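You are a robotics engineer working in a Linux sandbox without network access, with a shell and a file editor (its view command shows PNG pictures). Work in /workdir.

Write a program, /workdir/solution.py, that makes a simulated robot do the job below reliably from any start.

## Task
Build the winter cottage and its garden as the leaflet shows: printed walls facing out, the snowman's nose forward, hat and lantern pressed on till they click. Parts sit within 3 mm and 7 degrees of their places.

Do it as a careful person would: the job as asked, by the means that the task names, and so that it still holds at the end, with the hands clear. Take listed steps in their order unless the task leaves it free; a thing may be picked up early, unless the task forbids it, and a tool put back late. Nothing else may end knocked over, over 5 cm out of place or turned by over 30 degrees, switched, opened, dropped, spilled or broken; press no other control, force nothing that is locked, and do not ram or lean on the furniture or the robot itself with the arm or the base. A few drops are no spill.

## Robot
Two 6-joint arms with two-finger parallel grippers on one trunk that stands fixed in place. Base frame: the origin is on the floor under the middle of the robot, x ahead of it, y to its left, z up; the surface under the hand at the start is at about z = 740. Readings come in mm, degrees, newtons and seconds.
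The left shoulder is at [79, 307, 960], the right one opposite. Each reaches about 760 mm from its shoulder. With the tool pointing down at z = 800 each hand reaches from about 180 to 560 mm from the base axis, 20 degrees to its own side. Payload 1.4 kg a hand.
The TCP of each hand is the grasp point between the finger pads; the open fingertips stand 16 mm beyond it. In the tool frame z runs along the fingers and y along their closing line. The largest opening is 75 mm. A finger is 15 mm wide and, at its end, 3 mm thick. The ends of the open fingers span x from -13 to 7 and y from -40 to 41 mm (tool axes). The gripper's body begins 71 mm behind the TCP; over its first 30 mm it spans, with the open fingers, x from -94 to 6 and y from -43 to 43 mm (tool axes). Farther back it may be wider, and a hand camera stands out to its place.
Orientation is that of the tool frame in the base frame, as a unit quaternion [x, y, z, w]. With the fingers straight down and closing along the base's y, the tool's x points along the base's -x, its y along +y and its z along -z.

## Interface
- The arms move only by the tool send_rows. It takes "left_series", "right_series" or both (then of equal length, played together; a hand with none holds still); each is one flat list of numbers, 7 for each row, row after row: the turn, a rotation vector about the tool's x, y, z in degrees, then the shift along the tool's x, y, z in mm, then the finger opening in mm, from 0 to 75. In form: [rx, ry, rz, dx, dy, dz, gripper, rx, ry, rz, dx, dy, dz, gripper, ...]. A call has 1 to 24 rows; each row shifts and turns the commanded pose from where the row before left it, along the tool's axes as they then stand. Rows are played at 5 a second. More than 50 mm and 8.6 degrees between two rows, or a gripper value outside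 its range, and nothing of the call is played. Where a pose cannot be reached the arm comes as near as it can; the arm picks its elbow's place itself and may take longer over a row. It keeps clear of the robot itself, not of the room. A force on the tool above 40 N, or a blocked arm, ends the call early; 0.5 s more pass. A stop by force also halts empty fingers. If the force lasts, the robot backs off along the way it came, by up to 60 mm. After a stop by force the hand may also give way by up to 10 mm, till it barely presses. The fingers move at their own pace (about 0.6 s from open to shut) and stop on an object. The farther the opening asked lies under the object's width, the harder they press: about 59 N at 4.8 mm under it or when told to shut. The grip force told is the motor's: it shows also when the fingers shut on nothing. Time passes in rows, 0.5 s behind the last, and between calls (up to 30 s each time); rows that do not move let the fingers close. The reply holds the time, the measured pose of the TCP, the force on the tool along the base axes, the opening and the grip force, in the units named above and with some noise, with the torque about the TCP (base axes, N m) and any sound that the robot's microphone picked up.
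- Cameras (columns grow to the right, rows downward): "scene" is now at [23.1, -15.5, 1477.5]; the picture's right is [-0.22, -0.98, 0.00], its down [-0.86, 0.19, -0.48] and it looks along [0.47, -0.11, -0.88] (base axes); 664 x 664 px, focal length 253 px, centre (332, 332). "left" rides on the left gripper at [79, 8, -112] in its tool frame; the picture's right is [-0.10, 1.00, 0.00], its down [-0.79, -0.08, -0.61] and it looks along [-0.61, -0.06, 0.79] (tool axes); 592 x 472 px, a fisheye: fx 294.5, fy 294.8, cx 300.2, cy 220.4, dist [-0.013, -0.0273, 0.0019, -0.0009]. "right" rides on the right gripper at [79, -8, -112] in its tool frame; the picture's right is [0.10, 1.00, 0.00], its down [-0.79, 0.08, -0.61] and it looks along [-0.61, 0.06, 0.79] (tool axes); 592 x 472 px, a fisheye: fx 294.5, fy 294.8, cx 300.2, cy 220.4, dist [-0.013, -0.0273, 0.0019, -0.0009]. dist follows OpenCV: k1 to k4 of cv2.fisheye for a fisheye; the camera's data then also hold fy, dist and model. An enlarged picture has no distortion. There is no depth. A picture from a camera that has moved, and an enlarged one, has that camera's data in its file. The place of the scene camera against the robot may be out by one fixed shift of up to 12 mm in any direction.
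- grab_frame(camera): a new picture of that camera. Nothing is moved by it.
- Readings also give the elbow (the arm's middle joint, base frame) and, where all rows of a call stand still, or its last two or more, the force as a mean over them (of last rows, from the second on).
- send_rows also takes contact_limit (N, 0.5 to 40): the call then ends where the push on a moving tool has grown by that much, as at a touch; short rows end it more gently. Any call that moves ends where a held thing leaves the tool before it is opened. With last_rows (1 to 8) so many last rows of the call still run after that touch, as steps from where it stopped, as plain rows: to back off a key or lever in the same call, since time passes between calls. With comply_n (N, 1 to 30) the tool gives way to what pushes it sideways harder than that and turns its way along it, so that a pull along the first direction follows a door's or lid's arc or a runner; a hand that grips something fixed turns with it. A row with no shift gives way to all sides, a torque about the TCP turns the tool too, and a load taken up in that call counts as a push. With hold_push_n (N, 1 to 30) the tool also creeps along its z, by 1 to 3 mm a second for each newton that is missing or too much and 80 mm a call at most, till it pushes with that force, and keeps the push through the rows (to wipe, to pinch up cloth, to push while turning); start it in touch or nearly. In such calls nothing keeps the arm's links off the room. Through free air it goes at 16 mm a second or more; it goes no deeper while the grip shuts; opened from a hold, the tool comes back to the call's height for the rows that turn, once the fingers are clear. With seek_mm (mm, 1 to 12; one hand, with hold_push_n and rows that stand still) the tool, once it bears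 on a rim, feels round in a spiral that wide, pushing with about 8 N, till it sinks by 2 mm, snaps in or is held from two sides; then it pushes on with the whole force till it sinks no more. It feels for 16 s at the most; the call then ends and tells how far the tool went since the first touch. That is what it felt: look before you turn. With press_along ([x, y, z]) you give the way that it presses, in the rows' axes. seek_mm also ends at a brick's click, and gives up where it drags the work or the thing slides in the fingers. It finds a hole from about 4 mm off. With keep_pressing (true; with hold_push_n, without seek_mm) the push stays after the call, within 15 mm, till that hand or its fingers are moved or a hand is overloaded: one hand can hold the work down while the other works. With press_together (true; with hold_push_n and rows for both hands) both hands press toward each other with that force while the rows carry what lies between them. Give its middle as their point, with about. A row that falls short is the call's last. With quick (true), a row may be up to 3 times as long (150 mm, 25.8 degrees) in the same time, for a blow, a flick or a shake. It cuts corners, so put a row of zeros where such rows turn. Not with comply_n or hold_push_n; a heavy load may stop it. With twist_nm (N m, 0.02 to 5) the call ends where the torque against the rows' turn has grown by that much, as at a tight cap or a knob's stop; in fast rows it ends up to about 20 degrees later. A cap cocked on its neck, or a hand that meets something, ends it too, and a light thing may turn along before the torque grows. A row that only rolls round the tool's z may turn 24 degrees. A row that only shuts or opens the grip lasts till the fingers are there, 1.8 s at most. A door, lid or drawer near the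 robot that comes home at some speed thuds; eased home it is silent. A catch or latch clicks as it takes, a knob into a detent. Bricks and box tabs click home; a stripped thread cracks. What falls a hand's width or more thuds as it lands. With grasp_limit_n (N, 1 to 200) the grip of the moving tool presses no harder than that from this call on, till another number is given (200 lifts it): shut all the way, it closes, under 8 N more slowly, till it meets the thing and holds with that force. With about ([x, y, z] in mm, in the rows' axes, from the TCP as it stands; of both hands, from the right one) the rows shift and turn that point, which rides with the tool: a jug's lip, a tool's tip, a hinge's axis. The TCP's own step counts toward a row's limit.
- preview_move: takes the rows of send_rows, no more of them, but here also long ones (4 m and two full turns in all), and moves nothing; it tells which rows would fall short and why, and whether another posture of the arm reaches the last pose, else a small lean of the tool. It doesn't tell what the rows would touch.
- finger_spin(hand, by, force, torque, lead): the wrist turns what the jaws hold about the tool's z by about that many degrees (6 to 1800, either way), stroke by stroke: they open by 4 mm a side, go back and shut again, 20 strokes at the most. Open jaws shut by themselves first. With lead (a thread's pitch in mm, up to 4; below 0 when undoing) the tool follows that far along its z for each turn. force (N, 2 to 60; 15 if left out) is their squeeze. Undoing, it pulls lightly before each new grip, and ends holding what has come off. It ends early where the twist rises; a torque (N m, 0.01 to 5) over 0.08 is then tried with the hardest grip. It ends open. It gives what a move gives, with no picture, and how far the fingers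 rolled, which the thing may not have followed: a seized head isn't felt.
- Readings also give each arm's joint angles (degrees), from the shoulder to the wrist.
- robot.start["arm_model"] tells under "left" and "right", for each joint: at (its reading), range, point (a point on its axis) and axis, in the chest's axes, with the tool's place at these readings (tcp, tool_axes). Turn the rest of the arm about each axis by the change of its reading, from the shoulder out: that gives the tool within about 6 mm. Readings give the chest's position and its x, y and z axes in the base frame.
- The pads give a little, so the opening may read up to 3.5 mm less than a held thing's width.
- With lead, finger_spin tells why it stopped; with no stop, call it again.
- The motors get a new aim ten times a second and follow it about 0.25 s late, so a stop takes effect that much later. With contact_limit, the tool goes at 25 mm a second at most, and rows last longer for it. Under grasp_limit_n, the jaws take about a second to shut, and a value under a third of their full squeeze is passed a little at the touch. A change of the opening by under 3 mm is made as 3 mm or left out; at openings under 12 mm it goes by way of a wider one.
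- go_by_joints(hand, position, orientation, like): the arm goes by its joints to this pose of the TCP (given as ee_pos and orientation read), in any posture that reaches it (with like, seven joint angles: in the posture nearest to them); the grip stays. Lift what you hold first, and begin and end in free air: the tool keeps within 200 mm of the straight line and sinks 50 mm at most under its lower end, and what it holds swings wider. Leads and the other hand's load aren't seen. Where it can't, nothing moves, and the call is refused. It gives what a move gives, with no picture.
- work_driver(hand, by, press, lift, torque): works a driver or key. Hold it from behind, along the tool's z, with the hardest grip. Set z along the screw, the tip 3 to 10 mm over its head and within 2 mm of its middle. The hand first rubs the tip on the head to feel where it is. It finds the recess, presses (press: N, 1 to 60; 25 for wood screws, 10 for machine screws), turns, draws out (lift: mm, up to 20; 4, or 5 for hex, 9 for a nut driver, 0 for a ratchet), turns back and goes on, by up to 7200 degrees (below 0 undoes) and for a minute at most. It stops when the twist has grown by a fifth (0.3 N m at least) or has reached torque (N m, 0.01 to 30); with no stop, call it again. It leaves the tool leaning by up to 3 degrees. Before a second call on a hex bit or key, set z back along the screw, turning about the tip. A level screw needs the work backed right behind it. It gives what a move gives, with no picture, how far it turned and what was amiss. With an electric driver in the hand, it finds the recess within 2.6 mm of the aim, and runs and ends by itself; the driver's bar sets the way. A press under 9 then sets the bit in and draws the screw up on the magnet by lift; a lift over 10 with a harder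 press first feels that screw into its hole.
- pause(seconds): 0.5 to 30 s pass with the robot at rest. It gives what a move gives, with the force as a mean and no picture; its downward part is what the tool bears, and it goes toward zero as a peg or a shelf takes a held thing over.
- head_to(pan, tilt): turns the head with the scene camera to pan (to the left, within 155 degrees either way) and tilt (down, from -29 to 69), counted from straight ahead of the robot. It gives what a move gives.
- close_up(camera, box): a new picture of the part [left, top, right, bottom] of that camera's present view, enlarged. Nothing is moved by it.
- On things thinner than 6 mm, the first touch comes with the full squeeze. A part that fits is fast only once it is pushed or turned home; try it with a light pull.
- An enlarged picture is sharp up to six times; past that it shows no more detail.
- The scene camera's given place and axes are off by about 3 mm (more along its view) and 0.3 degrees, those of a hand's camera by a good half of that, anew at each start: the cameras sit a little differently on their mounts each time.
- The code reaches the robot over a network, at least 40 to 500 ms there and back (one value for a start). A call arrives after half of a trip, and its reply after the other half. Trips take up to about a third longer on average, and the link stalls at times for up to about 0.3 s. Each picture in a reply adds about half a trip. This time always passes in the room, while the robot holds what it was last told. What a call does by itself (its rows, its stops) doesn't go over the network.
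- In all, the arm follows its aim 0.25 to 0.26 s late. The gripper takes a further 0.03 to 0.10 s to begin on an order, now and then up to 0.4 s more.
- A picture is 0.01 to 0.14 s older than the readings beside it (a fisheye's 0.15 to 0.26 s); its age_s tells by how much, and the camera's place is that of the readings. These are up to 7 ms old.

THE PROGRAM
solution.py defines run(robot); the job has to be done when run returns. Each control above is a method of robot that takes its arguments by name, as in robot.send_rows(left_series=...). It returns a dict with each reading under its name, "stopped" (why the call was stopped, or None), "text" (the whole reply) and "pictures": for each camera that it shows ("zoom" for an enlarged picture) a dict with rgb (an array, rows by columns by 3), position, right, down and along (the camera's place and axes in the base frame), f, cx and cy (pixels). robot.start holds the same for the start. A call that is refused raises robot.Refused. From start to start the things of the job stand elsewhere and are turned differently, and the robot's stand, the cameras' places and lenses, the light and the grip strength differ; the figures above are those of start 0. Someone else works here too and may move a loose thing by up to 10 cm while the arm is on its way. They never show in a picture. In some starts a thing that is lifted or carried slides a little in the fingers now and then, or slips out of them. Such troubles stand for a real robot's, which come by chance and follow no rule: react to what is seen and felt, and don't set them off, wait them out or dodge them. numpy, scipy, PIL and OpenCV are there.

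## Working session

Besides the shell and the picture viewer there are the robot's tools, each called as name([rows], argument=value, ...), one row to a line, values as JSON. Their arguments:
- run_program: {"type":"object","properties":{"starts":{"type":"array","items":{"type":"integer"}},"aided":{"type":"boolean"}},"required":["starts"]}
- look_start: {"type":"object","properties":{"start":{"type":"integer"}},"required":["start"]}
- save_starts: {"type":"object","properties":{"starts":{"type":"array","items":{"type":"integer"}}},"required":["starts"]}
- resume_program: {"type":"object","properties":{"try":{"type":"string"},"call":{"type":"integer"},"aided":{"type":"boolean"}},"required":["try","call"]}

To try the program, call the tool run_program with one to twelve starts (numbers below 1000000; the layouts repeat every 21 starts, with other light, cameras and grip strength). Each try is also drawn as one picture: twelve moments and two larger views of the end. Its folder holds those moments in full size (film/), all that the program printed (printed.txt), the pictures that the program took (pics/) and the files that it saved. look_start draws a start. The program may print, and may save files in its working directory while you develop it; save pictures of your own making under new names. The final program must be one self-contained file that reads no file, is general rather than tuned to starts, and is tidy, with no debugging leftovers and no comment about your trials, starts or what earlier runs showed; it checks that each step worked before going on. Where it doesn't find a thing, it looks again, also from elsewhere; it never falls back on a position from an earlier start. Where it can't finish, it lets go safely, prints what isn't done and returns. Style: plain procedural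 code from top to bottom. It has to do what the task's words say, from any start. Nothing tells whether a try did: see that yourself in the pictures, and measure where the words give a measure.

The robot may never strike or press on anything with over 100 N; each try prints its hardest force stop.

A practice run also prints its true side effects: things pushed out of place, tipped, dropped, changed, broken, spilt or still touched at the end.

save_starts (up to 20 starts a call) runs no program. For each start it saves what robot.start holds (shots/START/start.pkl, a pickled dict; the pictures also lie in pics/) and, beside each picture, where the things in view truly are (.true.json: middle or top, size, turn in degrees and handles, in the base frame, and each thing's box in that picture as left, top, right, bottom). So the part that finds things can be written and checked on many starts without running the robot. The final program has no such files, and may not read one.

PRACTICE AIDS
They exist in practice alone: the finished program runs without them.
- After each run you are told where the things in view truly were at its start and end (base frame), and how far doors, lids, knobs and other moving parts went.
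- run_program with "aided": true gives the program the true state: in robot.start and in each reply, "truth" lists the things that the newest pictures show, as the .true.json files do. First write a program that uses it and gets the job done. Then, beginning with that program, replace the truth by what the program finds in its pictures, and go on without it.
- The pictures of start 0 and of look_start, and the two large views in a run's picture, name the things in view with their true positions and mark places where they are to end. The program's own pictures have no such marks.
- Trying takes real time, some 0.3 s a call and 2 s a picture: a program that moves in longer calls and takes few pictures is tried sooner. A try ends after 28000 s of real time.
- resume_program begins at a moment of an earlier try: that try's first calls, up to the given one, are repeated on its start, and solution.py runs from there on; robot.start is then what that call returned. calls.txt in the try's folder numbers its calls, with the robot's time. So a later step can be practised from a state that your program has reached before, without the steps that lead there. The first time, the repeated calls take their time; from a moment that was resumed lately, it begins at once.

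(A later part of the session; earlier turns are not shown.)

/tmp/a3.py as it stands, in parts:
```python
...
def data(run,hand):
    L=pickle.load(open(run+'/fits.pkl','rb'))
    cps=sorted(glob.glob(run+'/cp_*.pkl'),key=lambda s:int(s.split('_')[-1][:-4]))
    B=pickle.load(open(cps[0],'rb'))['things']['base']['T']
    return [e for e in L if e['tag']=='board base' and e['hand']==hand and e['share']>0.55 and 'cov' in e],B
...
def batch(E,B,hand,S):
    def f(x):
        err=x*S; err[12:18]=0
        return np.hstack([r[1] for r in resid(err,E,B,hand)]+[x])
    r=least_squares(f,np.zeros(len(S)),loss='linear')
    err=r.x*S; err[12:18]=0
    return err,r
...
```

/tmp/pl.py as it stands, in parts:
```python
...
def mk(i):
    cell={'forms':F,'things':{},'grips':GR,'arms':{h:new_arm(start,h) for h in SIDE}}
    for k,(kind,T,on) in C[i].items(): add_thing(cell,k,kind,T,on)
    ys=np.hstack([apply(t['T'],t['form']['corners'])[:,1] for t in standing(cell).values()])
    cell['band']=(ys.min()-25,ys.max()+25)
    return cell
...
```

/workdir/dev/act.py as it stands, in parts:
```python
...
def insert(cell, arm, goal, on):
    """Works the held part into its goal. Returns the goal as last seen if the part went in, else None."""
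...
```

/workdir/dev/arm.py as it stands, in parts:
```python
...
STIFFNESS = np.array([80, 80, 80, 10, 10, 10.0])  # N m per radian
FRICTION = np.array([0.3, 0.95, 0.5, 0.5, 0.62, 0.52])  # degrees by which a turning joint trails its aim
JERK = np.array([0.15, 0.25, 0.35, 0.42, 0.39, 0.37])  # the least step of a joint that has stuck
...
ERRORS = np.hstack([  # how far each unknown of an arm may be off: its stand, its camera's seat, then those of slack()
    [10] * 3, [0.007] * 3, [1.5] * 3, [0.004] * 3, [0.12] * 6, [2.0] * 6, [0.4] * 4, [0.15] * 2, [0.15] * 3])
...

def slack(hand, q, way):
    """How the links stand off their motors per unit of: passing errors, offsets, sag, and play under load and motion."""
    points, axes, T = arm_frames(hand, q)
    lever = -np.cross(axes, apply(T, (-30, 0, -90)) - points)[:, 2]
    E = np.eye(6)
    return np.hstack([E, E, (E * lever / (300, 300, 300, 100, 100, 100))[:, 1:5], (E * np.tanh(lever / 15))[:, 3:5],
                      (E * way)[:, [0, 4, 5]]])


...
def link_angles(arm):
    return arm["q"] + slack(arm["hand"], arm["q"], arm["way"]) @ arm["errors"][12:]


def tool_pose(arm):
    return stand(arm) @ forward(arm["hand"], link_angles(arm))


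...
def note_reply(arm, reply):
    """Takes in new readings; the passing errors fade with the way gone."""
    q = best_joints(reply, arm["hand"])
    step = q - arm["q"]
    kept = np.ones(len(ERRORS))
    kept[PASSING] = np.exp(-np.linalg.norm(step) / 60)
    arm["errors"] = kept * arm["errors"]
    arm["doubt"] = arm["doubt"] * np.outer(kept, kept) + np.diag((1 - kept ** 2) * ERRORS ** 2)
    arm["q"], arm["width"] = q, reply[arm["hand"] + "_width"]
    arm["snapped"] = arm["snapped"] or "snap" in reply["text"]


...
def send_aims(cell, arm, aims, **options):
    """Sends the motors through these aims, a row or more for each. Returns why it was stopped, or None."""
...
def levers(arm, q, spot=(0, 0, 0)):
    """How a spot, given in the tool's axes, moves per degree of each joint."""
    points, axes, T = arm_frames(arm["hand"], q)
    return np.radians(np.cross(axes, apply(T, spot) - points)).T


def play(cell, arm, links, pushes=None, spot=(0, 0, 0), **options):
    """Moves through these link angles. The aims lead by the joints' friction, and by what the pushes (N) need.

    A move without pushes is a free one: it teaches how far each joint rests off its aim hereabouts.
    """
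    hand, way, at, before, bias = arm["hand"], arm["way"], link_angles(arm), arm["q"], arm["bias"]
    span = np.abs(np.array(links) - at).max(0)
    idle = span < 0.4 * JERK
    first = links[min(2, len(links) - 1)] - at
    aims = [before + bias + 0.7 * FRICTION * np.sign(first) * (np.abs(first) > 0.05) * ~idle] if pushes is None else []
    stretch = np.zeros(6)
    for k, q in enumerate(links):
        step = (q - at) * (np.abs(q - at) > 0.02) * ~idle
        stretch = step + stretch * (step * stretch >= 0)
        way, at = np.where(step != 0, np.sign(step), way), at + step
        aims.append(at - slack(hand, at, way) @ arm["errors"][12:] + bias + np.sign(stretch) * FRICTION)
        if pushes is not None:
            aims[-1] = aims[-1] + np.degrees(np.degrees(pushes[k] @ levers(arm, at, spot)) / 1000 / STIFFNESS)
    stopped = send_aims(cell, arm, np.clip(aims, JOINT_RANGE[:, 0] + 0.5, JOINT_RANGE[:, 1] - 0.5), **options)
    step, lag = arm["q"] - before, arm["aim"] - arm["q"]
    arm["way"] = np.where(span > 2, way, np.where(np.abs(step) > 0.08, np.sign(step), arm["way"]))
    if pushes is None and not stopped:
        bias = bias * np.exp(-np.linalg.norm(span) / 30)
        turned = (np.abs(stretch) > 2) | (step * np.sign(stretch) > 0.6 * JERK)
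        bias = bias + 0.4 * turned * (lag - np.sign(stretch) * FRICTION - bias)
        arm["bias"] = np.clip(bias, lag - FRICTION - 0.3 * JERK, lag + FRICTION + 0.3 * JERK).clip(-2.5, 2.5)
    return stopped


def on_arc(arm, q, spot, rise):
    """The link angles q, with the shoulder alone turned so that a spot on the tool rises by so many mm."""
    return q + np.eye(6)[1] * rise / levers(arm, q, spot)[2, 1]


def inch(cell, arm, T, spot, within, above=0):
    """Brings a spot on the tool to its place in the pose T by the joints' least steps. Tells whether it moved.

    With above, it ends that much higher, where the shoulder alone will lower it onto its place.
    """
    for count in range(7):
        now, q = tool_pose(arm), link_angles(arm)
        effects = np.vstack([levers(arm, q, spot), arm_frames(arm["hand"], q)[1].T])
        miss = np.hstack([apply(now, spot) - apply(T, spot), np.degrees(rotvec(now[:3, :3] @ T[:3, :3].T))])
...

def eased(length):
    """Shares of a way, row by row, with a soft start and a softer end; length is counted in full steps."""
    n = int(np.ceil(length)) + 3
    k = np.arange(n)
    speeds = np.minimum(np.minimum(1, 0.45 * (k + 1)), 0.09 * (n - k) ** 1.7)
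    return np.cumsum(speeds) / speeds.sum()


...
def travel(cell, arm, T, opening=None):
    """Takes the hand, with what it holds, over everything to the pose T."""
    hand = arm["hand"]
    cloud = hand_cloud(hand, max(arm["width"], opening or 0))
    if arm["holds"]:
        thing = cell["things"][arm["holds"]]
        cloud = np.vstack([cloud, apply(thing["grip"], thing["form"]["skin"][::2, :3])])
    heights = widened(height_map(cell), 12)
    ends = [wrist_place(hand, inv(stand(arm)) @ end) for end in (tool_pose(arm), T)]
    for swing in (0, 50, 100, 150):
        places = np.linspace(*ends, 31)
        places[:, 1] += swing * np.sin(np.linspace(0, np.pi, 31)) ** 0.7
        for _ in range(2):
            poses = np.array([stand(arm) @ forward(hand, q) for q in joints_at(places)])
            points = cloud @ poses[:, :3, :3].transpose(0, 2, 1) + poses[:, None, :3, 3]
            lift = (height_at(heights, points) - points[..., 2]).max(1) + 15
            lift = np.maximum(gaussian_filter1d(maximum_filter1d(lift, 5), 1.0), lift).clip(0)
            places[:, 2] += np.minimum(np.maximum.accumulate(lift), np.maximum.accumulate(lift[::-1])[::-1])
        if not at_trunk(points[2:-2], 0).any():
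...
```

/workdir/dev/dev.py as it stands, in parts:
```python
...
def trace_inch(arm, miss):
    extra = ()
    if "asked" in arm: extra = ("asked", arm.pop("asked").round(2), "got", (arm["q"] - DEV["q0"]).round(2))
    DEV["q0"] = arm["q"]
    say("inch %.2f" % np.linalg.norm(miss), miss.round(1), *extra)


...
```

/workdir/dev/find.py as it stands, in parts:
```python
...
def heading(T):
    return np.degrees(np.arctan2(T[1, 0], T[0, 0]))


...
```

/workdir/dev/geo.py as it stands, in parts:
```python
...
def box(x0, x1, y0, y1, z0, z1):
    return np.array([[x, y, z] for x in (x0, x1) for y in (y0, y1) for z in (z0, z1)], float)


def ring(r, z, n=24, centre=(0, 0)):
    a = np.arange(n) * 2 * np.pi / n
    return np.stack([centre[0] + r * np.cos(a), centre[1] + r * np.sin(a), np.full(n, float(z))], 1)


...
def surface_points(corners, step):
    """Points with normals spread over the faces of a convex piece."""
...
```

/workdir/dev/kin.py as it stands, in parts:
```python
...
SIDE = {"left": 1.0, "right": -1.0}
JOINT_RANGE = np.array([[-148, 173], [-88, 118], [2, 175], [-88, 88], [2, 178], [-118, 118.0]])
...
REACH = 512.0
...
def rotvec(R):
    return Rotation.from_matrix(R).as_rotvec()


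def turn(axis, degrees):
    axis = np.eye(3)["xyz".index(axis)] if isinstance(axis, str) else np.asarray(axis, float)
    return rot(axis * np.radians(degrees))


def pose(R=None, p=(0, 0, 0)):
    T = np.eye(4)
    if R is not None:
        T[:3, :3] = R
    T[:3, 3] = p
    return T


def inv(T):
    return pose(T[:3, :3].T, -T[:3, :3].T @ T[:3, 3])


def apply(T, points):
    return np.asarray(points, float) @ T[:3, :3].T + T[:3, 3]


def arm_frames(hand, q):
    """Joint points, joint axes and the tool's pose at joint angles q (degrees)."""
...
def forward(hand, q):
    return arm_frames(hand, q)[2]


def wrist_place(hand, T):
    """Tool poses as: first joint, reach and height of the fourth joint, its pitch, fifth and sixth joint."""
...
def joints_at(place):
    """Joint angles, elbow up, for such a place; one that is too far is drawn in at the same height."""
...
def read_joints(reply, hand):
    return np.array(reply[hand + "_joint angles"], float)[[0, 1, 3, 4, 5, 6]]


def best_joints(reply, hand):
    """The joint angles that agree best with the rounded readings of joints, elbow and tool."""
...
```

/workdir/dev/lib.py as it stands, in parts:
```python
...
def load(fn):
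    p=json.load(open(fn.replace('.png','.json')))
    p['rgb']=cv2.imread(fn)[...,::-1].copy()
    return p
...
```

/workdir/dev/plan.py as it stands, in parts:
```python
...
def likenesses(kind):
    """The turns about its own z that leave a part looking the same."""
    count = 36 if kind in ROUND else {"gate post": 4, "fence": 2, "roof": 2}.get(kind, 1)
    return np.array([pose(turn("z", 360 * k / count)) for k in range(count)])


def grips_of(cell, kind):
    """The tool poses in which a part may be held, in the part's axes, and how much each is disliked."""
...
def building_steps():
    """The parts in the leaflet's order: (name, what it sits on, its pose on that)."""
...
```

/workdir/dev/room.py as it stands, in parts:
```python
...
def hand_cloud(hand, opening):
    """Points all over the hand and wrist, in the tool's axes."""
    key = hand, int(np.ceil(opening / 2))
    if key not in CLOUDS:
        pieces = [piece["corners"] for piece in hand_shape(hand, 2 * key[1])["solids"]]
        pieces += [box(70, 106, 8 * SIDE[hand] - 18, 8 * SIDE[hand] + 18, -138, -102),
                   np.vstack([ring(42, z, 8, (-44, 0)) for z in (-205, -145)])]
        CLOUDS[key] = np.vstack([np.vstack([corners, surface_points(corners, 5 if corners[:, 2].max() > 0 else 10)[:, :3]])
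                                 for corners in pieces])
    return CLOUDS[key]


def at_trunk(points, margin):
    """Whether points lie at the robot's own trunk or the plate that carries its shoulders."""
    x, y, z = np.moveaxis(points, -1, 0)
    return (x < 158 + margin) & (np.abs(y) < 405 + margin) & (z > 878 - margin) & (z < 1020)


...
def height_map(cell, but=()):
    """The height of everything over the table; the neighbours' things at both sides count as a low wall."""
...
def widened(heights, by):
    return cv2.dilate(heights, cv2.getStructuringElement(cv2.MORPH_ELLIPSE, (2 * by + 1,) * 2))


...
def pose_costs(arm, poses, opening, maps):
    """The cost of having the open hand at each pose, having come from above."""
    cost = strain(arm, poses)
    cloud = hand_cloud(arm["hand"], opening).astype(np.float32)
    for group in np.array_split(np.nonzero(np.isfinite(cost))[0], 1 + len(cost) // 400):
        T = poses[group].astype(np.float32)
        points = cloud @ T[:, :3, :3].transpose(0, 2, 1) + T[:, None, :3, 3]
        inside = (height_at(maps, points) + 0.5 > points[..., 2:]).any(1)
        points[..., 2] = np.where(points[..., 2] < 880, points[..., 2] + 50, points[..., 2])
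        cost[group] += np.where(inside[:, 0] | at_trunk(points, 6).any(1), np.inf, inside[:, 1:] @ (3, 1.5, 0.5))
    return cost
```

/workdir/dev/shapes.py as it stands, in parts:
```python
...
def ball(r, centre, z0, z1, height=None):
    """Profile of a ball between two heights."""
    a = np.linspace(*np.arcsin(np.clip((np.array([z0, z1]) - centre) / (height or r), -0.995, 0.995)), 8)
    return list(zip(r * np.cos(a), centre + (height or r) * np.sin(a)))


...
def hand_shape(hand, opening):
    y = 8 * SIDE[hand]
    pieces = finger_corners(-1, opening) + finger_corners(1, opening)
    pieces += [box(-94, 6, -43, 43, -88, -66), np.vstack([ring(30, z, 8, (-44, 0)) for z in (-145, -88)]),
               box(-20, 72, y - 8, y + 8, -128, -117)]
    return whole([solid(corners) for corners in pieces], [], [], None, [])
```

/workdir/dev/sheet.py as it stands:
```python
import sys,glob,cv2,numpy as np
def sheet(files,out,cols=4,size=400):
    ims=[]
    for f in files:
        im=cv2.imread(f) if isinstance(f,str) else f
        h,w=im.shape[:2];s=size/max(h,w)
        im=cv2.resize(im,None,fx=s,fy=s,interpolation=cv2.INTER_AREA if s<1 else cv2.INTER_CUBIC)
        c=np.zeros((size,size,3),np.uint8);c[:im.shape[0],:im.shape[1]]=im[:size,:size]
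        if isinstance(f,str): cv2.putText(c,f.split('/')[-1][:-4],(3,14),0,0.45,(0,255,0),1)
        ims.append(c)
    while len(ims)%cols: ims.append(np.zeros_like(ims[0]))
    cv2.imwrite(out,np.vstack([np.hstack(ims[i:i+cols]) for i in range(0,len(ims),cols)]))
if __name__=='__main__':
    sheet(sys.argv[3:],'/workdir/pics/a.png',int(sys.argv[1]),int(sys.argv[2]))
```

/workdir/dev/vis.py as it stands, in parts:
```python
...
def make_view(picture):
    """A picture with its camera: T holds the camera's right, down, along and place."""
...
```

```bash
cd /workdir/dev; cat > /tmp/a6.py <<'E'
exec(open('/workdir/dev/lib.py').read())
from scipy.optimize import least_squares
D=[(T,w) for T,w in pickle.load(open('/tmp/D.pkl','rb')) if w.startswith(' meet')]
D1=[T for T,w in D if T[1,3]>-200]
def boxd(c,X,z0,z1):
    d=np.stack([c[:,0]-X,np.maximum(z0-c[:,2],c[:,2]-z1)],1)
    return np.linalg.norm(np.maximum(d,0),axis=1)+np.minimum(d.max(1),0)
pieces=[p['corners'] for p in hand_shape('right',75)['solids']]
core=np.vstack([np.vstack([c,surface_points(c,8)[:,:3]]) for c in pieces[:-1]+[np.vstack([ring(42,z,8,(-44,0)) for z in (-205,-145)])]])
def gaps(p,T):
    X,z0,z1,m,cx,cy,cz,r=p
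    a=boxd(apply(T,core),X,z0,z1)-m; b=boxd(apply(T,[[cx,cy,cz]]),X,z0,z1)[0]-r-m
    return a.min(),b,core[a.argmin()]
res=[]
for z0 in (780,):
  for z1 in (830,850,865):
    for cx in (80,100,120):
        r=least_squares(lambda p:[min(gaps(p,T)[:2]) for T in D1]+[(p[3]-12)/5,(p[7]-18)/5,(p[5]+8)/3],[152,z0,z1,12,cx,-8,-125,20],loss='soft_l1',f_scale=3)
        res.append((r.cost,r.x.round()))
res.sort(key=lambda a:a[0])
for r in res[:4]: print(r)
print([round(min(gaps(res[0][1],T)[:2])) for T,w in D])
E
python3 /tmp/a6.py | sed 's/  */ /g'
```

```text
(np.float64(27.96337441625807), array([ 161., 792., 857., 3., 89., -11., -123., 13.]))
(np.float64(27.964527475496638), array([ 161., 792., 857., 3., 89., -11., -122., 13.]))
(np.float64(27.973002124603617), array([ 161., 792., 857., 3., 89., -11., -122., 13.]))
(np.float64(28.006041308222958), array([ 161., 792., 857., 4., 89., -11., -123., 13.]))
[-1, 1, 0, 0, 1, 0, 1, 1, 0, 1, 1, 1, 1, 0, 0, 0, 0, 2, 2, 0, 1, 0, 0, 0, -3, 3, 2, 2, 1, 1, 0, -5, 1, 0, 1, 1, 1, 0, 0, -1, 1, 51, 5, 46, 56, 1, -1, 1, 5, 27, 1, 1, 1, 0, 0, 0, 0, 0, 1, 2, 2, 0, 1, 0, 0, 0, -3, 3, 2, 2, 1, 1, 0, 0, 1, 0, 1, 1, 1, 0, 0, 2]
```

```bash
cd /workdir/dev; python3 - <<'E'
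import re
s=open('room.py').read()
s=s.replace('''        pieces += [box(70, 106, 8 * SIDE[hand] - 18, 8 * SIDE[hand] + 18, -138, -102),
''','''        pieces += [np.vstack([ring(r, z, 8, (89, 11 * SIDE[hand])) for r, z in ball(18, -123, -141, -105)]),
''')
s=s.replace('''    """Whether points lie at the robot's own trunk or the plate that carries its shoulders."""
    x, y, z = np.moveaxis(points, -1, 0)
    return (x < 158 + margin) & (np.abs(y) < 405 + margin) & (z > 878 - margin) & (z < 1020)''','''    """Whether points lie at or under the plate that carries the robot's arms, or at their shoulders."""
    x, y, z = np.moveaxis(points, -1, 0)
    plate = (x < 164 + margin) & (np.abs(y) < 405 + margin) & (z < 856 + margin)
    return plate | (np.hypot(x - 72, np.abs(y) - 300) < 54 + margin) & (z < 1020)''')
open('room.py','w').write(s)
s=open('plan.py').read()
s=s.replace('''        points[..., 2] = np.where(points[..., 2] < 880, points[..., 2] + 50, points[..., 2])
        cost[group] += np.where(inside[:, 0] | at_trunk(points, 6).any(1), np.inf, inside[:, 1:] @ (3, 1.5, 0.5))''','''        cost[group] += np.where(inside[:, 0] | at_trunk(points, 5).any(1), np.inf, inside[:, 1:] @ (3, 1.5, 0.5))
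        cost[group] += 3 * at_trunk(points, 14).any(1)''')
open('plan.py','w').write(s)
E
cat /tmp/pl.py
```

```text
import sys,time;sys.path.insert(0,'/workdir/dev')
from lib import *
F=kit_shapes();C=pickle.load(open('/tmp/cells.pkl','rb'));GR={}
start=pickle.load(open('/workdir/shots/0/start.pkl','rb'))
def mk(i):
    cell={'forms':F,'things':{},'grips':GR,'arms':{h:new_arm(start,h) for h in SIDE}}
    for k,(kind,T,on) in C[i].items(): add_thing(cell,k,kind,T,on)
    ys=np.hstack([apply(t['T'],t['form']['corners'])[:,1] for t in standing(cell).values()])
    cell['band']=(ys.min()-25,ys.max()+25)
    return cell
if __name__=='__main__':
  for i in (map(int,sys.argv[1:]) if len(sys.argv)>1 else range(20)):
    cell=mk(i);s='%d:'%i;t=time.time()
    for name,on,P in building_steps():
        th=cell['things'][name];goal=cell['things'][on]['T']@P
        s+=' '+''.join(w[:2] for w in name.split())+'='
        if th['T'] is None: s+='?'
        for leg in range(4 if th['T'] is not None else 0):
            m=plan_move(cell,name,goal)
            if m is None:
                maps=room_maps(cell,[name]);g,_=grips_of(cell,th['kind'])
                s+='NONE(%d,%d)'%tuple(np.isfinite(grip_costs(cell,th['kind'],T,GRIPS[th['kind']][2]+9,maps,g)[0]).sum() for T in (th['T'],goal));break
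            z=(inv(th['T'])@m['tool'])[2,:3]
            s+='%s%.0f/%.0f'%(m['hand'][0].upper(),np.degrees(np.arctan2(z[0],-z[2])),m['cost'])
            th['T']=m['to']
            if m['on']=='goal': break
            s+='>'
        th['T']=goal
    print(s,'%.0fs'%(time.time()-t))
```

```bash
cd /workdir/dev; cat > /tmp/a7.py <<'E'
import sys; sys.path.insert(0,'/tmp')
from pl import *
def short(cell,kind,T,rolls=(0,)):
    """least excess reach (mm) over the grips, both hands, ignoring obstacles but for the table"""
    g,_=grips_of(cell,kind); out=[]
    for roll in rolls:
        best=1e9
        for h in SIDE:
            for r in (roll,-roll):
                P=(T@likenesses(kind)@(g@pose(turn('x',r)))[:,None]).reshape(-1,4,4)
                P=P[P[:,2,2]<-0.6]
                pl=wrist_place(h,P); q=joints_at(pl)
                ok=(np.minimum(q-JOINT_RANGE[:,0],JOINT_RANGE[:,1]-q)[:,[0,1,3,4,5]]>(3,3,9,12,5)).all(1)
                if ok.any(): best=min(best,(np.hypot(pl[:,1],np.maximum(abs(pl[:,2]),pl[:,2]+15))-REACH)[ok].min())
        out.append(round(best))
    return out
for i in range(20):
    cell=mk(i);th=cell['things'];B=th['base']['T']
    st={n:th[on]['T']@P for n,on,P in building_steps() if on=='base'}
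    print(i,'rack',th['rack']['T'][:2,3].round(),round(heading(th['rack']['T'])),'win',short(cell,'window gable',th['window gable']['T'],(0,4,8)),'f4',short(cell,'fence',th['fence 4']['T'],(0,4,8)),
      '| base',B[:2,3].round(),round(heading(B)),'win',short(cell,'window gable',st['window gable'],(0,4)),'side',short(cell,'side wall',st['side wall 1']),short(cell,'side wall',st['side wall 2']),'f',[short(cell,'fence',st['fence %d'%k])[0] for k in (1,2,3,4)],'roof',short(cell,'roof',st['roof']),'post',short(cell,'gate post',th['gate post 1']['T']),short(cell,'gate post',th['gate post 2']['T']))
E
python3 /tmp/a7.py | sed 's/  */ /g'
```

```text
0 rack [542. 139.] -91 win [20, 1, -18] f4 [9, -10, -28] | base [ 529. -127.] -89 win [7, -13] side [-160] [-129] f [-251, -142, -135, -145] roof [-131] post [-266] [-259]
1 rack [549. 136.] -89 win [20, 1, -19] f4 [11, -8, -27] | base [ 503. -128.] -87 win [-11, -30] side [-185] [-155] f [-273, -168, -153, -165] roof [-155] post [-268] [-261]
2 rack [440. 207.] -87 win [-86, -102, -120] f4 [-103, -122, -141] | base [436. -49.] -96 win [-98, -115] side [-201] [-143] f [-309, -249, -267, -208] roof [-154] post [-351] [-360]
3 rack [448. 211.] -85 win [-82, -99, -117] f4 [-99, -118, -136] | base [396. -67.] -97 win [-147, -163] side [-240] [-178] f [-349, -263, -314, -249] roof [-189] post [-361] [-365]
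4 rack [432. 221.] -92 win [-82, -99, -115] f4 [-98, -118, -137] | base [370. -60.] -90 win [-160, -179] side [-261] [-204] f [-369, -273, -305, -274] roof [-211] post [-408] [-413]
5 rack [502. 205.] -100 win [-8, -24, -41] f4 [-16, -34, -52] | base [442. -62.] -92 win [-95, -113] side [-207] [-156] f [-312, -233, -240, -205] roof [-164] post [-312] [-315]
6 rack [554. 348.] -95 win [18, -2, -21] f4 [21, 4, -13] | base [530. 119.] 3 win [-198, -203] side [-35] [-112] f [40, -196, -75, -177] roof [-169] post [-201] [-229]
7 rack [415. 252.] -98 win [-100, -116, -134] f4 [-107, -124, -142] | base [368. -23.] -93 win [-151, -166] side [-232] [-203] f [-340, -311, -317, -282] roof [-179] post [-380] [-386]
8 rack [481. 215.] -92 win [-35, -51, -68] f4 [-49, -69, -88] | base [453. -69.] -98 win [-93, -110] side [-198] [-140] f [-306, -224, -261, -202] roof [-152] post [-360] [-367]
9 rack [500. 209.] -87 win [-27, -44, -62] f4 [-42, -62, -81] | base [490. -67.] -89 win [-35, -54] side [-171] [-128] f [-270, -195, -179, -166] roof [-135] post [-312] [-316]
10 rack [410. 211.] -92 win [-102, -119, -135] f4 [-119, -139, -158] | base [370. -60.] -90 win [-162, -176] side [-261] [-203] f [-369, -274, -307, -273] roof [-210] post [-403] [-392]
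11 rack [520. 173.] -89 win [-5, -23, -42] f4 [-19, -38, -56] | base [ 499. -114.] -85 win [-6, -26] side [-183] [-155] f [-270, -170, -148, -160] roof [-154] post [-316] [-307]
12 rack [504. 119.] -89 win [-29, -48, -68] f4 [-37, -56, -71] | base [ 475. -145.] -87 win [-37, -56] side [-216] [-188] f [-302, -201, -178, -191] roof [-186] post [-310] [-290]
13 rack [497. 206.] -90 win [-23, -40, -57] f4 [-39, -58, -77] | base [470. -60.] -90 win [-59, -78] side [-184] [-137] f [-286, -215, -204, -184] roof [-145] post [-312] [-315]
14 rack [571. 148.] -91 win [48, 29, 9] f4 [37, 18, -1] | base [ 520. -110.] -90 win [-6, -26] side [-163] [-127] f [-257, -144, -148, -155] roof [-131] post [-266] [-259]
15 rack [492. 203.] -88 win [-32, -49, -67] f4 [-48, -67, -86] | base [489. -45.] -92 win [-49, -62] side [-159] [-110] f [-263, -212, -194, -171] roof [-120] post [-312] [-316]
16 rack [501. 252.] -91 win [-17, -33, -50] f4 [-28, -46, -65] | base [438. 4.] -91 win [-72, -86] side [-168] [-175] f [-276, -282, -235, -232] roof [-132] post [-298] [-313]
17 rack [522. 212.] -94 win [115, -8, -24] f4 [-3, -21, -41] | base [497. -57.] -94 win [-51, -59] side [-158] [-107] f [-263, -199, -197, -155] roof [-118] post [-279] [-289]
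18 rack [446. 224.] -91 win [-69, -86, -102] f4 [-84, -104, -124] | base [454. -72.] -94 win [-93, -107] side [-201] [-150] f [-307, -220, -238, -200] roof [-159] post [-361] [-365]
19 rack [463. 270.] -92 win [-54, -71, -88] f4 [-63, -80, -98] | base [418. -12.] -89 win [-99, -103] side [-195] [-176] f [-302, -284, -252, -253] roof [-150] post [-344] [-363]
```

```bash
cd /workdir/dev; cat > /tmp/a8.py <<'E'
__name__='x'
exec(open('/tmp/a3.py').read())
S=ERRORS.copy(); S[:3]=25; S[18:24]=(2,1,1,4,3,3)
for run in sorted(glob.glob('/workdir/runs/01[59]_start*')):
    i=int(run.split('start')[1]); st=pickle.load(open(f'/workdir/shots/{i}/start.pkl','rb'))
    if run[-11:].startswith('015') and i in (13,15,16): continue
    for hand in SIDE:
        E,B=data(run,hand)
        if len(E)<5 or E[0]['n']>30: continue
        if i==2 and hand=='left': E=E[:1]+E[2:]
        E=E[:12]
        err,r=batch(E,B,hand,S)
        arm={'hand':hand,'q':read_joints(st,hand),'way':np.zeros(6),'errors':err}
        T=tool_pose(arm);N=forward(hand,arm['q'])
        print(i,hand[0],len(E),'chi %.0f'%(r.fun[:-33]**2).sum(),'stand',err[:3].round(),'tcp err at start',(T-N)[:3,3].round(1),np.degrees(rotvec(T[:3,:3]@N[:3,:3].T)).round(1),'off',err[18:24].round(1),err[24:].round(2))
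E
python3 /tmp/a8.py | sed 's/  */ /g'
```

```text
11 l 6 chi 4 stand [-10. -3. 2.] tcp err at start [-10.4 -1.6 0. ] [ 0.1 -0.7 -2. ] off [-0.2 -0.2 0.4 -0.8 -0.2 -2.2] [ 0.16 0.12 0.08 0.08 0.07 0.05 -0.11 -0.04 -0.02]
8 r 6 chi 925 stand [-23. -5. -14.] tcp err at start [-25.8 14.5 6.9] [-2.1 -2.8 3.4] off [ 3. -1.1 -3.3 2. 1. -0.3] [ 0.02 0.93 1.98 -0.69 0.52 -0.34 0.98 0.34 0.03]
9 l 6 chi 6 stand [14. 2. 3.] tcp err at start [3. 6.8 2. ] [1.6 2.6 1.8] off [-0.3 0. 0.1 2.7 -0.6 1.5] [ 0.26 0.11 0.14 -0.03 0.01 0.02 -0.1 -0.12 -0.06]
13 l 12 chi 6 stand [-10. 8. 1.] tcp err at start [-7.1 12.8 1.4] [ 1.4 -1.2 -1.4] off [-0.2 -0. 0.1 -1.4 0.5 -1.7] [ 0.06 0.05 0.06 -0.06 0.1 -0.02 -0.12 -0.11 -0.03]
13 r 7 chi 5 stand [-7. 7. -0.] tcp err at start [-3.8 13.5 -0.6] [ 1.3 -0.8 -2.1] off [-0.3 -0.1 0.1 -1.2 -1.4 1.8] [ 0.19 -0.01 0.01 -0.03 0.05 -0.03 -0.18 -0.02 -0.03]
15 l 11 chi 11 stand [29. 2. -2.] tcp err at start [ 8.3 12.6 0.6] [ 0.7 5.6 -2.2] off [-1. 0.3 -0.1 5.2 -2.5 -3.3] [ 0.07 0.11 0.02 -0.04 0.05 -0.03 -0.16 -0.08 -0.1 ]
15 r 12 chi 8 stand [8. 0. 1.] tcp err at start [ 8.4 0.2 -0.8] [ 0. -0.8 1.5] off [ 0.1 -0.3 0.4 -0.8 0.1 -1.4] [ 0.13 0.03 0.25 0.19 0.07 0.08 -0.15 -0.02 -0. ]
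16 l 11 chi 18 stand [14. 4. 7.] tcp err at start [5.8 3.9 0.6] [ 0.4 1.3 -0.9] off [ 0.2 0.1 1. 0.2 1.2 -0.6] [ 0.44 -0. -0.03 0.07 0.07 0.02 -0.11 -0.05 0.02]
16 r 12 chi 12 stand [31. 1. 0.] tcp err at start [ 7.6 -5.5 -0.6] [-0.5 5.4 1.1] off [-0.5 0.1 0.7 4.5 -2.7 -1.6] [ 0.12 0.06 0.16 0.28 0.1 0.04 -0.13 -0.08 -0.05]
2 l 4 chi 8 stand [-17. 7. -4.] tcp err at start [ 4.4 13.5 -0.8] [ 3.2 -6. 1.2] off [ 0.4 -0.8 0. -5.6 -0.1 1.6] [-0.16 0.02 0.07 0.05 0.04 0.03 -0.17 -0.04 0.07]
2 r 12 chi 11 stand [21. 1. 1.] tcp err at start [ 3. -1.1 0.4] [-0.6 3.8 -2.9] off [-0.9 -0. 0.5 3.5 -1.6 1.9] [ 0.25 0.04 0.21 0.02 0.03 -0.02 -0.13 -0.12 -0.03]
```

```bash
cd /workdir/dev; cp -r /workdir/dev /workdir/dev_old1; python3 - <<'E'
s=open('arm.py').read()
def rep(a,b):
    global s
    assert s.count(a)==1,(a,s.count(a))
    s=s.replace(a,b)
def between(a,b,new):
    global s
    i=s.index(a); j=s.index(b,i); s=s[:i]+new+s[j:]
between('FRICTION = ','def slack(','''FRICTION = np.array([0.34, 0.98, 0.45, 0.5, 0.6, 0.5])  # degrees by which a turning joint trails its aim
SCATTER = np.array([0.09, 0.1, 0.17, 0.17, 0.09, 0.09])  # degrees by which a short step goes astray
MIDDLE = np.array([450.0, 0, 760])
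ERRORS = np.hstack([  # how far each unknown of an arm may be off: its stand, its camera's seat, then those of slack()
    (9, 9, 3), [0.007] * 3, [1.5] * 3, [0.004] * 3, [0.12] * 6, (1.5, 0.6, 0.7, 3.5, 1.8, 2.2), [0.3] * 4, [0.12] * 2,
    [0.07] * 3])
PASSING, OFFSETS = slice(12, 18), slice(18, 24)


def new_arm(start, hand):
    """What is known of an arm. Its joints' offsets turn the hand about the TCP of the start rather than shift it."""
    q, mixing = best_joints(start, hand), np.eye(len(ERRORS))
    arm = {"hand": hand, "q": q, "aim": q, "way": np.zeros(6), "bias": np.array([0, -0.2, 0, 0, 0, 0]), "opening": 75.0,
           "snapped": False, "width": start[hand + "_width"], "holds": None, "lens": make_view(start["pictures"][hand])}
    mixing[:3, OFFSETS] = -levers(arm, q)
    arm.update(errors=np.hstack([0 * ERRORS[:-3], -0.13, -0.07, -0.03]), doubt=mixing @ np.diag(ERRORS ** 2) @ mixing.T,
               seat=inv(forward(hand, q)) @ arm["lens"]["T"])
    return arm


''')
rep('''    kept[PASSING] = np.exp(-np.linalg.norm(step) / 60)
''','''    kept[PASSING] = np.exp(-np.linalg.norm(step) / 60) * np.where(np.abs(step) > 0.1, 0.9, 1)
''')
between('def play(','def on_arc(','''def play(cell, arm, links, pushes=None, spot=(0, 0, 0)):
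    """Moves through these link angles. The aims lead by the joints' friction, and by what the pushes (N) need.

    A move without pushes is a free one: it ends at rest, and teaches how far each joint stays off its aim hereabouts.
    """
    at, way, motors, bias = link_angles(arm), arm["way"], arm["q"], arm["bias"]
    span = np.abs(np.array(links) - at).max(0)
    moved = span > (0.1, 0.05, 0.05, 0.05, 0.05, 0.05)
    first = (links[min(2, len(links) - 1)] - at) * moved
    aims = [motors + bias + 0.7 * FRICTION * np.sign(first) * (np.abs(first) > 0.05)] if pushes is None else []
    stretch, since, was = np.zeros(6), motors, way
    for k, q in enumerate(links):
        step = (q - at) * (np.abs(q - at) > 0.03) * moved
        back = step * stretch < 0
        stretch, since, was = step + stretch * ~back, np.where(back, motors, since), np.where(back, way, was)
        way, at = np.where(step != 0, np.sign(step), way), at + step
        motors = at - slack(arm["hand"], at, way) @ arm["errors"][12:]
        aims.append(motors + bias + np.sign(stretch) * FRICTION)
        if pushes is not None:
            aims[-1] = aims[-1] + np.degrees(np.degrees(pushes[k] @ levers(arm, at, spot)) / 1000 / STIFFNESS)
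    lead = aims[-1]
    if pushes is None:
        aims += [lead, motors + bias]
    stopped = send_aims(cell, arm, np.clip(aims, JOINT_RANGE[:, 0] + 0.5, JOINT_RANGE[:, 1] - 0.5))
    step, lag = arm["q"] - since, lead - arm["q"]
    arm["way"] = np.clip(was + step * (np.abs(step) > 0.05) / 0.13, -1, 1)
    if pushes is None and not stopped and np.abs(arm["q"] - motors).max() < 1.2:
        turned = step * np.sign(stretch) > SCATTER
        bias = bias + 0.35 * turned * (lag - np.sign(stretch) * FRICTION - bias)
        arm["bias"] = np.clip(bias, lag - FRICTION - SCATTER, lag + FRICTION + SCATTER).clip(-1, 1)
    return stopped


''')
between('def inch(','def eased(','''def inch(cell, arm, T, spot, within, above=0, per_degree=0.16):
    """Brings a spot on the tool to its place in the pose T by short steps of few joints. Returns the miss that is left.

    With above, it ends that much higher, where the shoulder alone will lower it onto its place.
    """
    misses = []
    while True:
        now, q = tool_pose(arm), link_angles(arm)
        effects = np.vstack([levers(arm, q, spot), arm_frames(arm["hand"], q)[1].T])
        miss = np.hstack([apply(now, spot) - apply(T, spot), np.degrees(rotvec(now[:3, :3] @ T[:3, :3].T))])
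        weights = np.diag([1, 1, 1] + [per_degree] * 3)
        if above:
            arc = effects[:, 1] / effects[2, 1]
            miss, weights[:, 2] = miss - above * arc, -weights @ arc
            weights[2, 2] = 0.16
        effects, miss = weights @ effects, weights @ miss
        trace_inch(arm, miss)
        misses.append(np.linalg.norm(miss))
        stuck = len(misses) > 2 and misses[-1] > max(2.5, 0.8 * misses[-3])
        if misses[-1] < within * (0.92 + 0.08 * len(misses)) or misses[-1] > 12 or stuck or len(misses) > 6:
            return misses[-1]
        choices = []
        for used in np.indices((2,) * 6).reshape(6, -1).T[1:]:
            step = np.linalg.solve((effects * used).T @ (effects * used) + 0.01 * np.eye(6), -(effects * used).T @ miss)
            astray = ((effects * used * SCATTER * (1.7, 1, 1, 1, 1, 1)) ** 2).sum()
            choices.append((((miss + effects @ step) ** 2).sum() + astray, step))
        step = min(choices, key=lambda choice: choice[0])[1]
        arm["asked"] = step
        play(cell, arm, [q + step] * 2)


''')
rep('''    heights = widened(height_map(cell), 12)
''','''    heights = widened(height_map(cell), 12)
    if np.linalg.norm((tool_pose(arm) - T)[:2, 3]) > 60:
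        heights = np.maximum(heights, 98)
''')
open('arm.py','w').write(s)
E
grep -n JERK *.py | grep -v "^e[0-9]"; python3 - <<'E'
import cv2
im=cv2.imread('/workdir/start0/pics/000_scene.png'); print(im.shape)
E
ls /workdir/pics | head -30; ls /workdir/runs/002_start0/pics | head -30
```

```text
(664, 664, 3)
a.png
b.png
base1.png
base12.png
base13.png
base5.png
ov1.png
ov2.png
w4.png
w8.png
000_left.json
000_left.png
000_right.json
000_right.png
000_scene.json
000_scene.png
001_zoom.json
001_zoom.png
002_zoom.json
002_zoom.png
003_zoom.json
003_zoom.png
004_zoom.json
004_zoom.png
005_zoom.json
005_zoom.png
006_zoom.json
006_zoom.png
```

```bash
cd /workdir; python3 dev/sheet.py 3 330 runs/002_start0/pics/00[1-6]_zoom.png runs/003_start0/pics/00[1-3]_zoom.png
```

```text
[ WARN:0@0.099] global loadsave.cpp:275 findDecoder imread_('runs/003_start0/pics/00[1-3]_zoom.png'): can't open/read file: check file path/integrity
Traceback (most recent call last):
  File "/workdir/dev/sheet.py", line 14, in <module>
    sheet(sys.argv[3:],'/workdir/pics/a.png',int(sys.argv[1]),int(sys.argv[2]))
    ~~~~~^^^^^^^^^^^^^^^^^^^^^^^^^^^^^^^^^^^^^^^^^^^^^^^^^^^^^^^^^^^^^^^^^^^^^^
  File "/workdir/dev/sheet.py", line 6, in sheet
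    h,w=im.shape[:2];s=size/max(h,w)
        ^^^^^^^^
AttributeError: 'NoneType' object has no attribute 'shape'
```

View /workdir/pics/a.png

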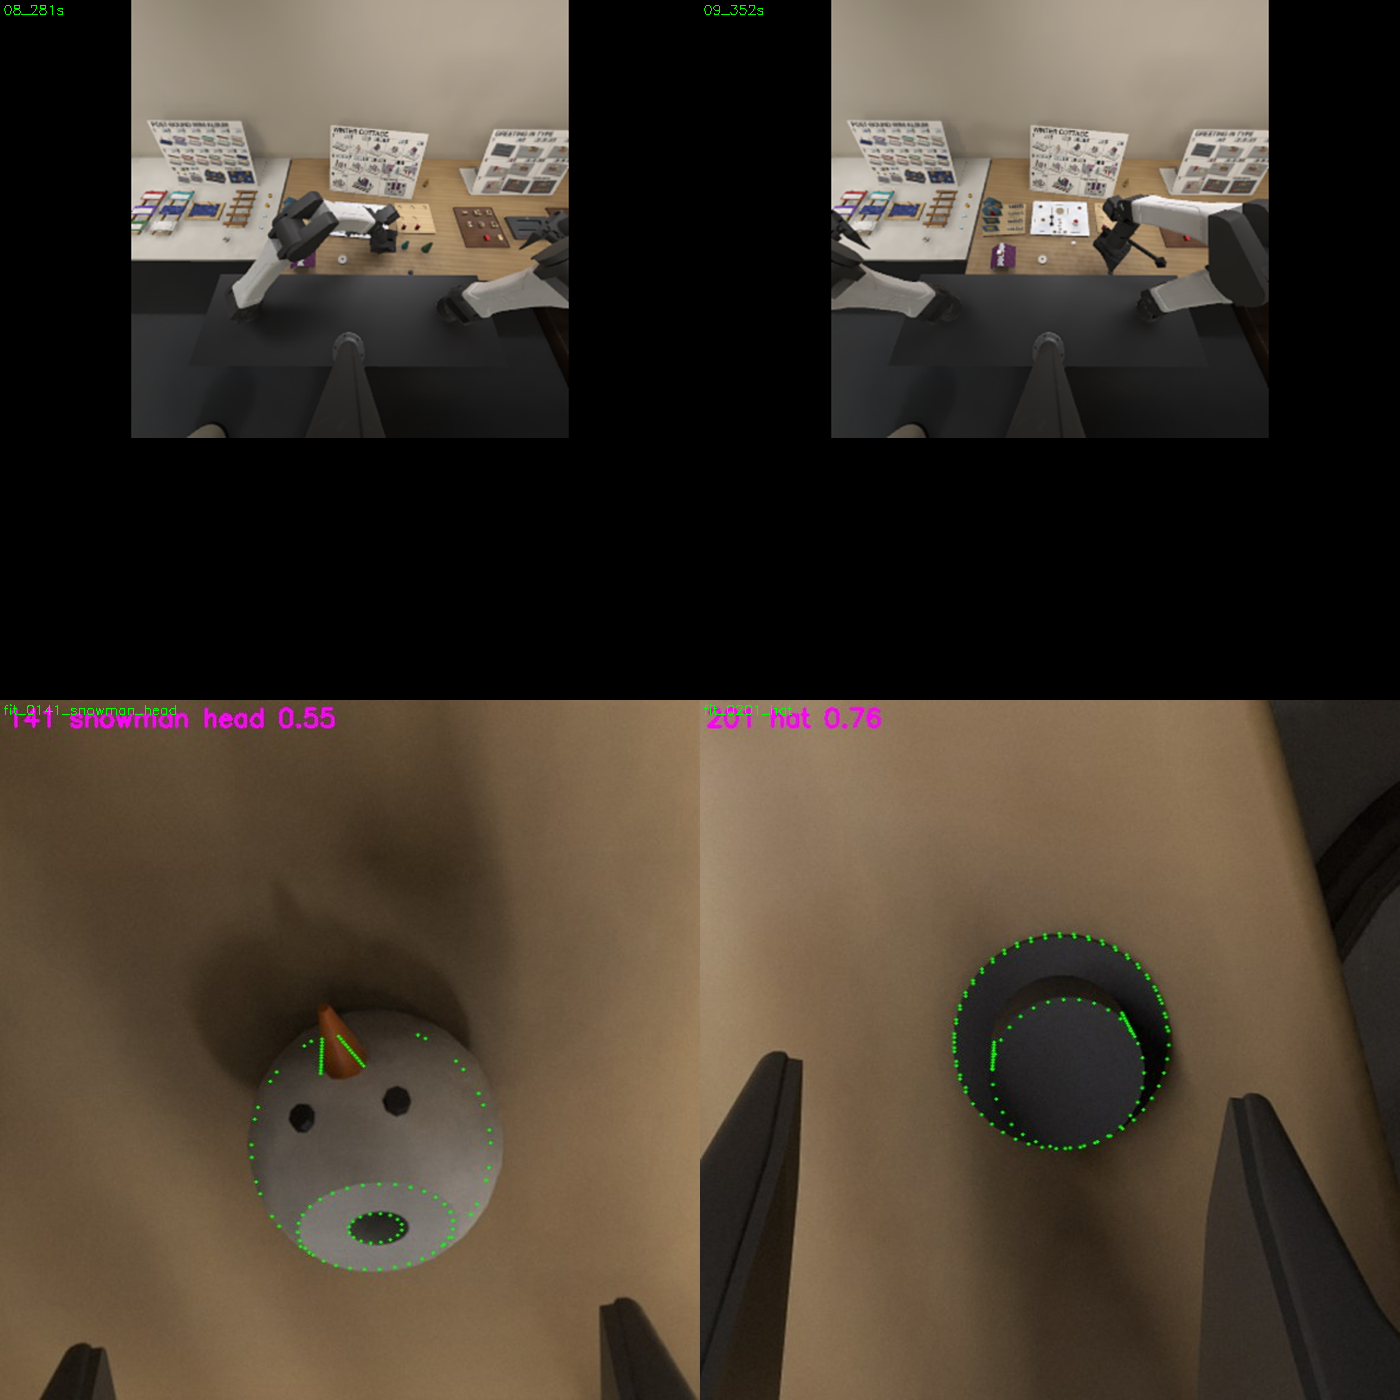

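```bash
cd /workdir; python3 dev/sheet.py 3 400 runs/002_start0/pics/00[1-6]_zoom.png && echo ok
```

```text
ok
```

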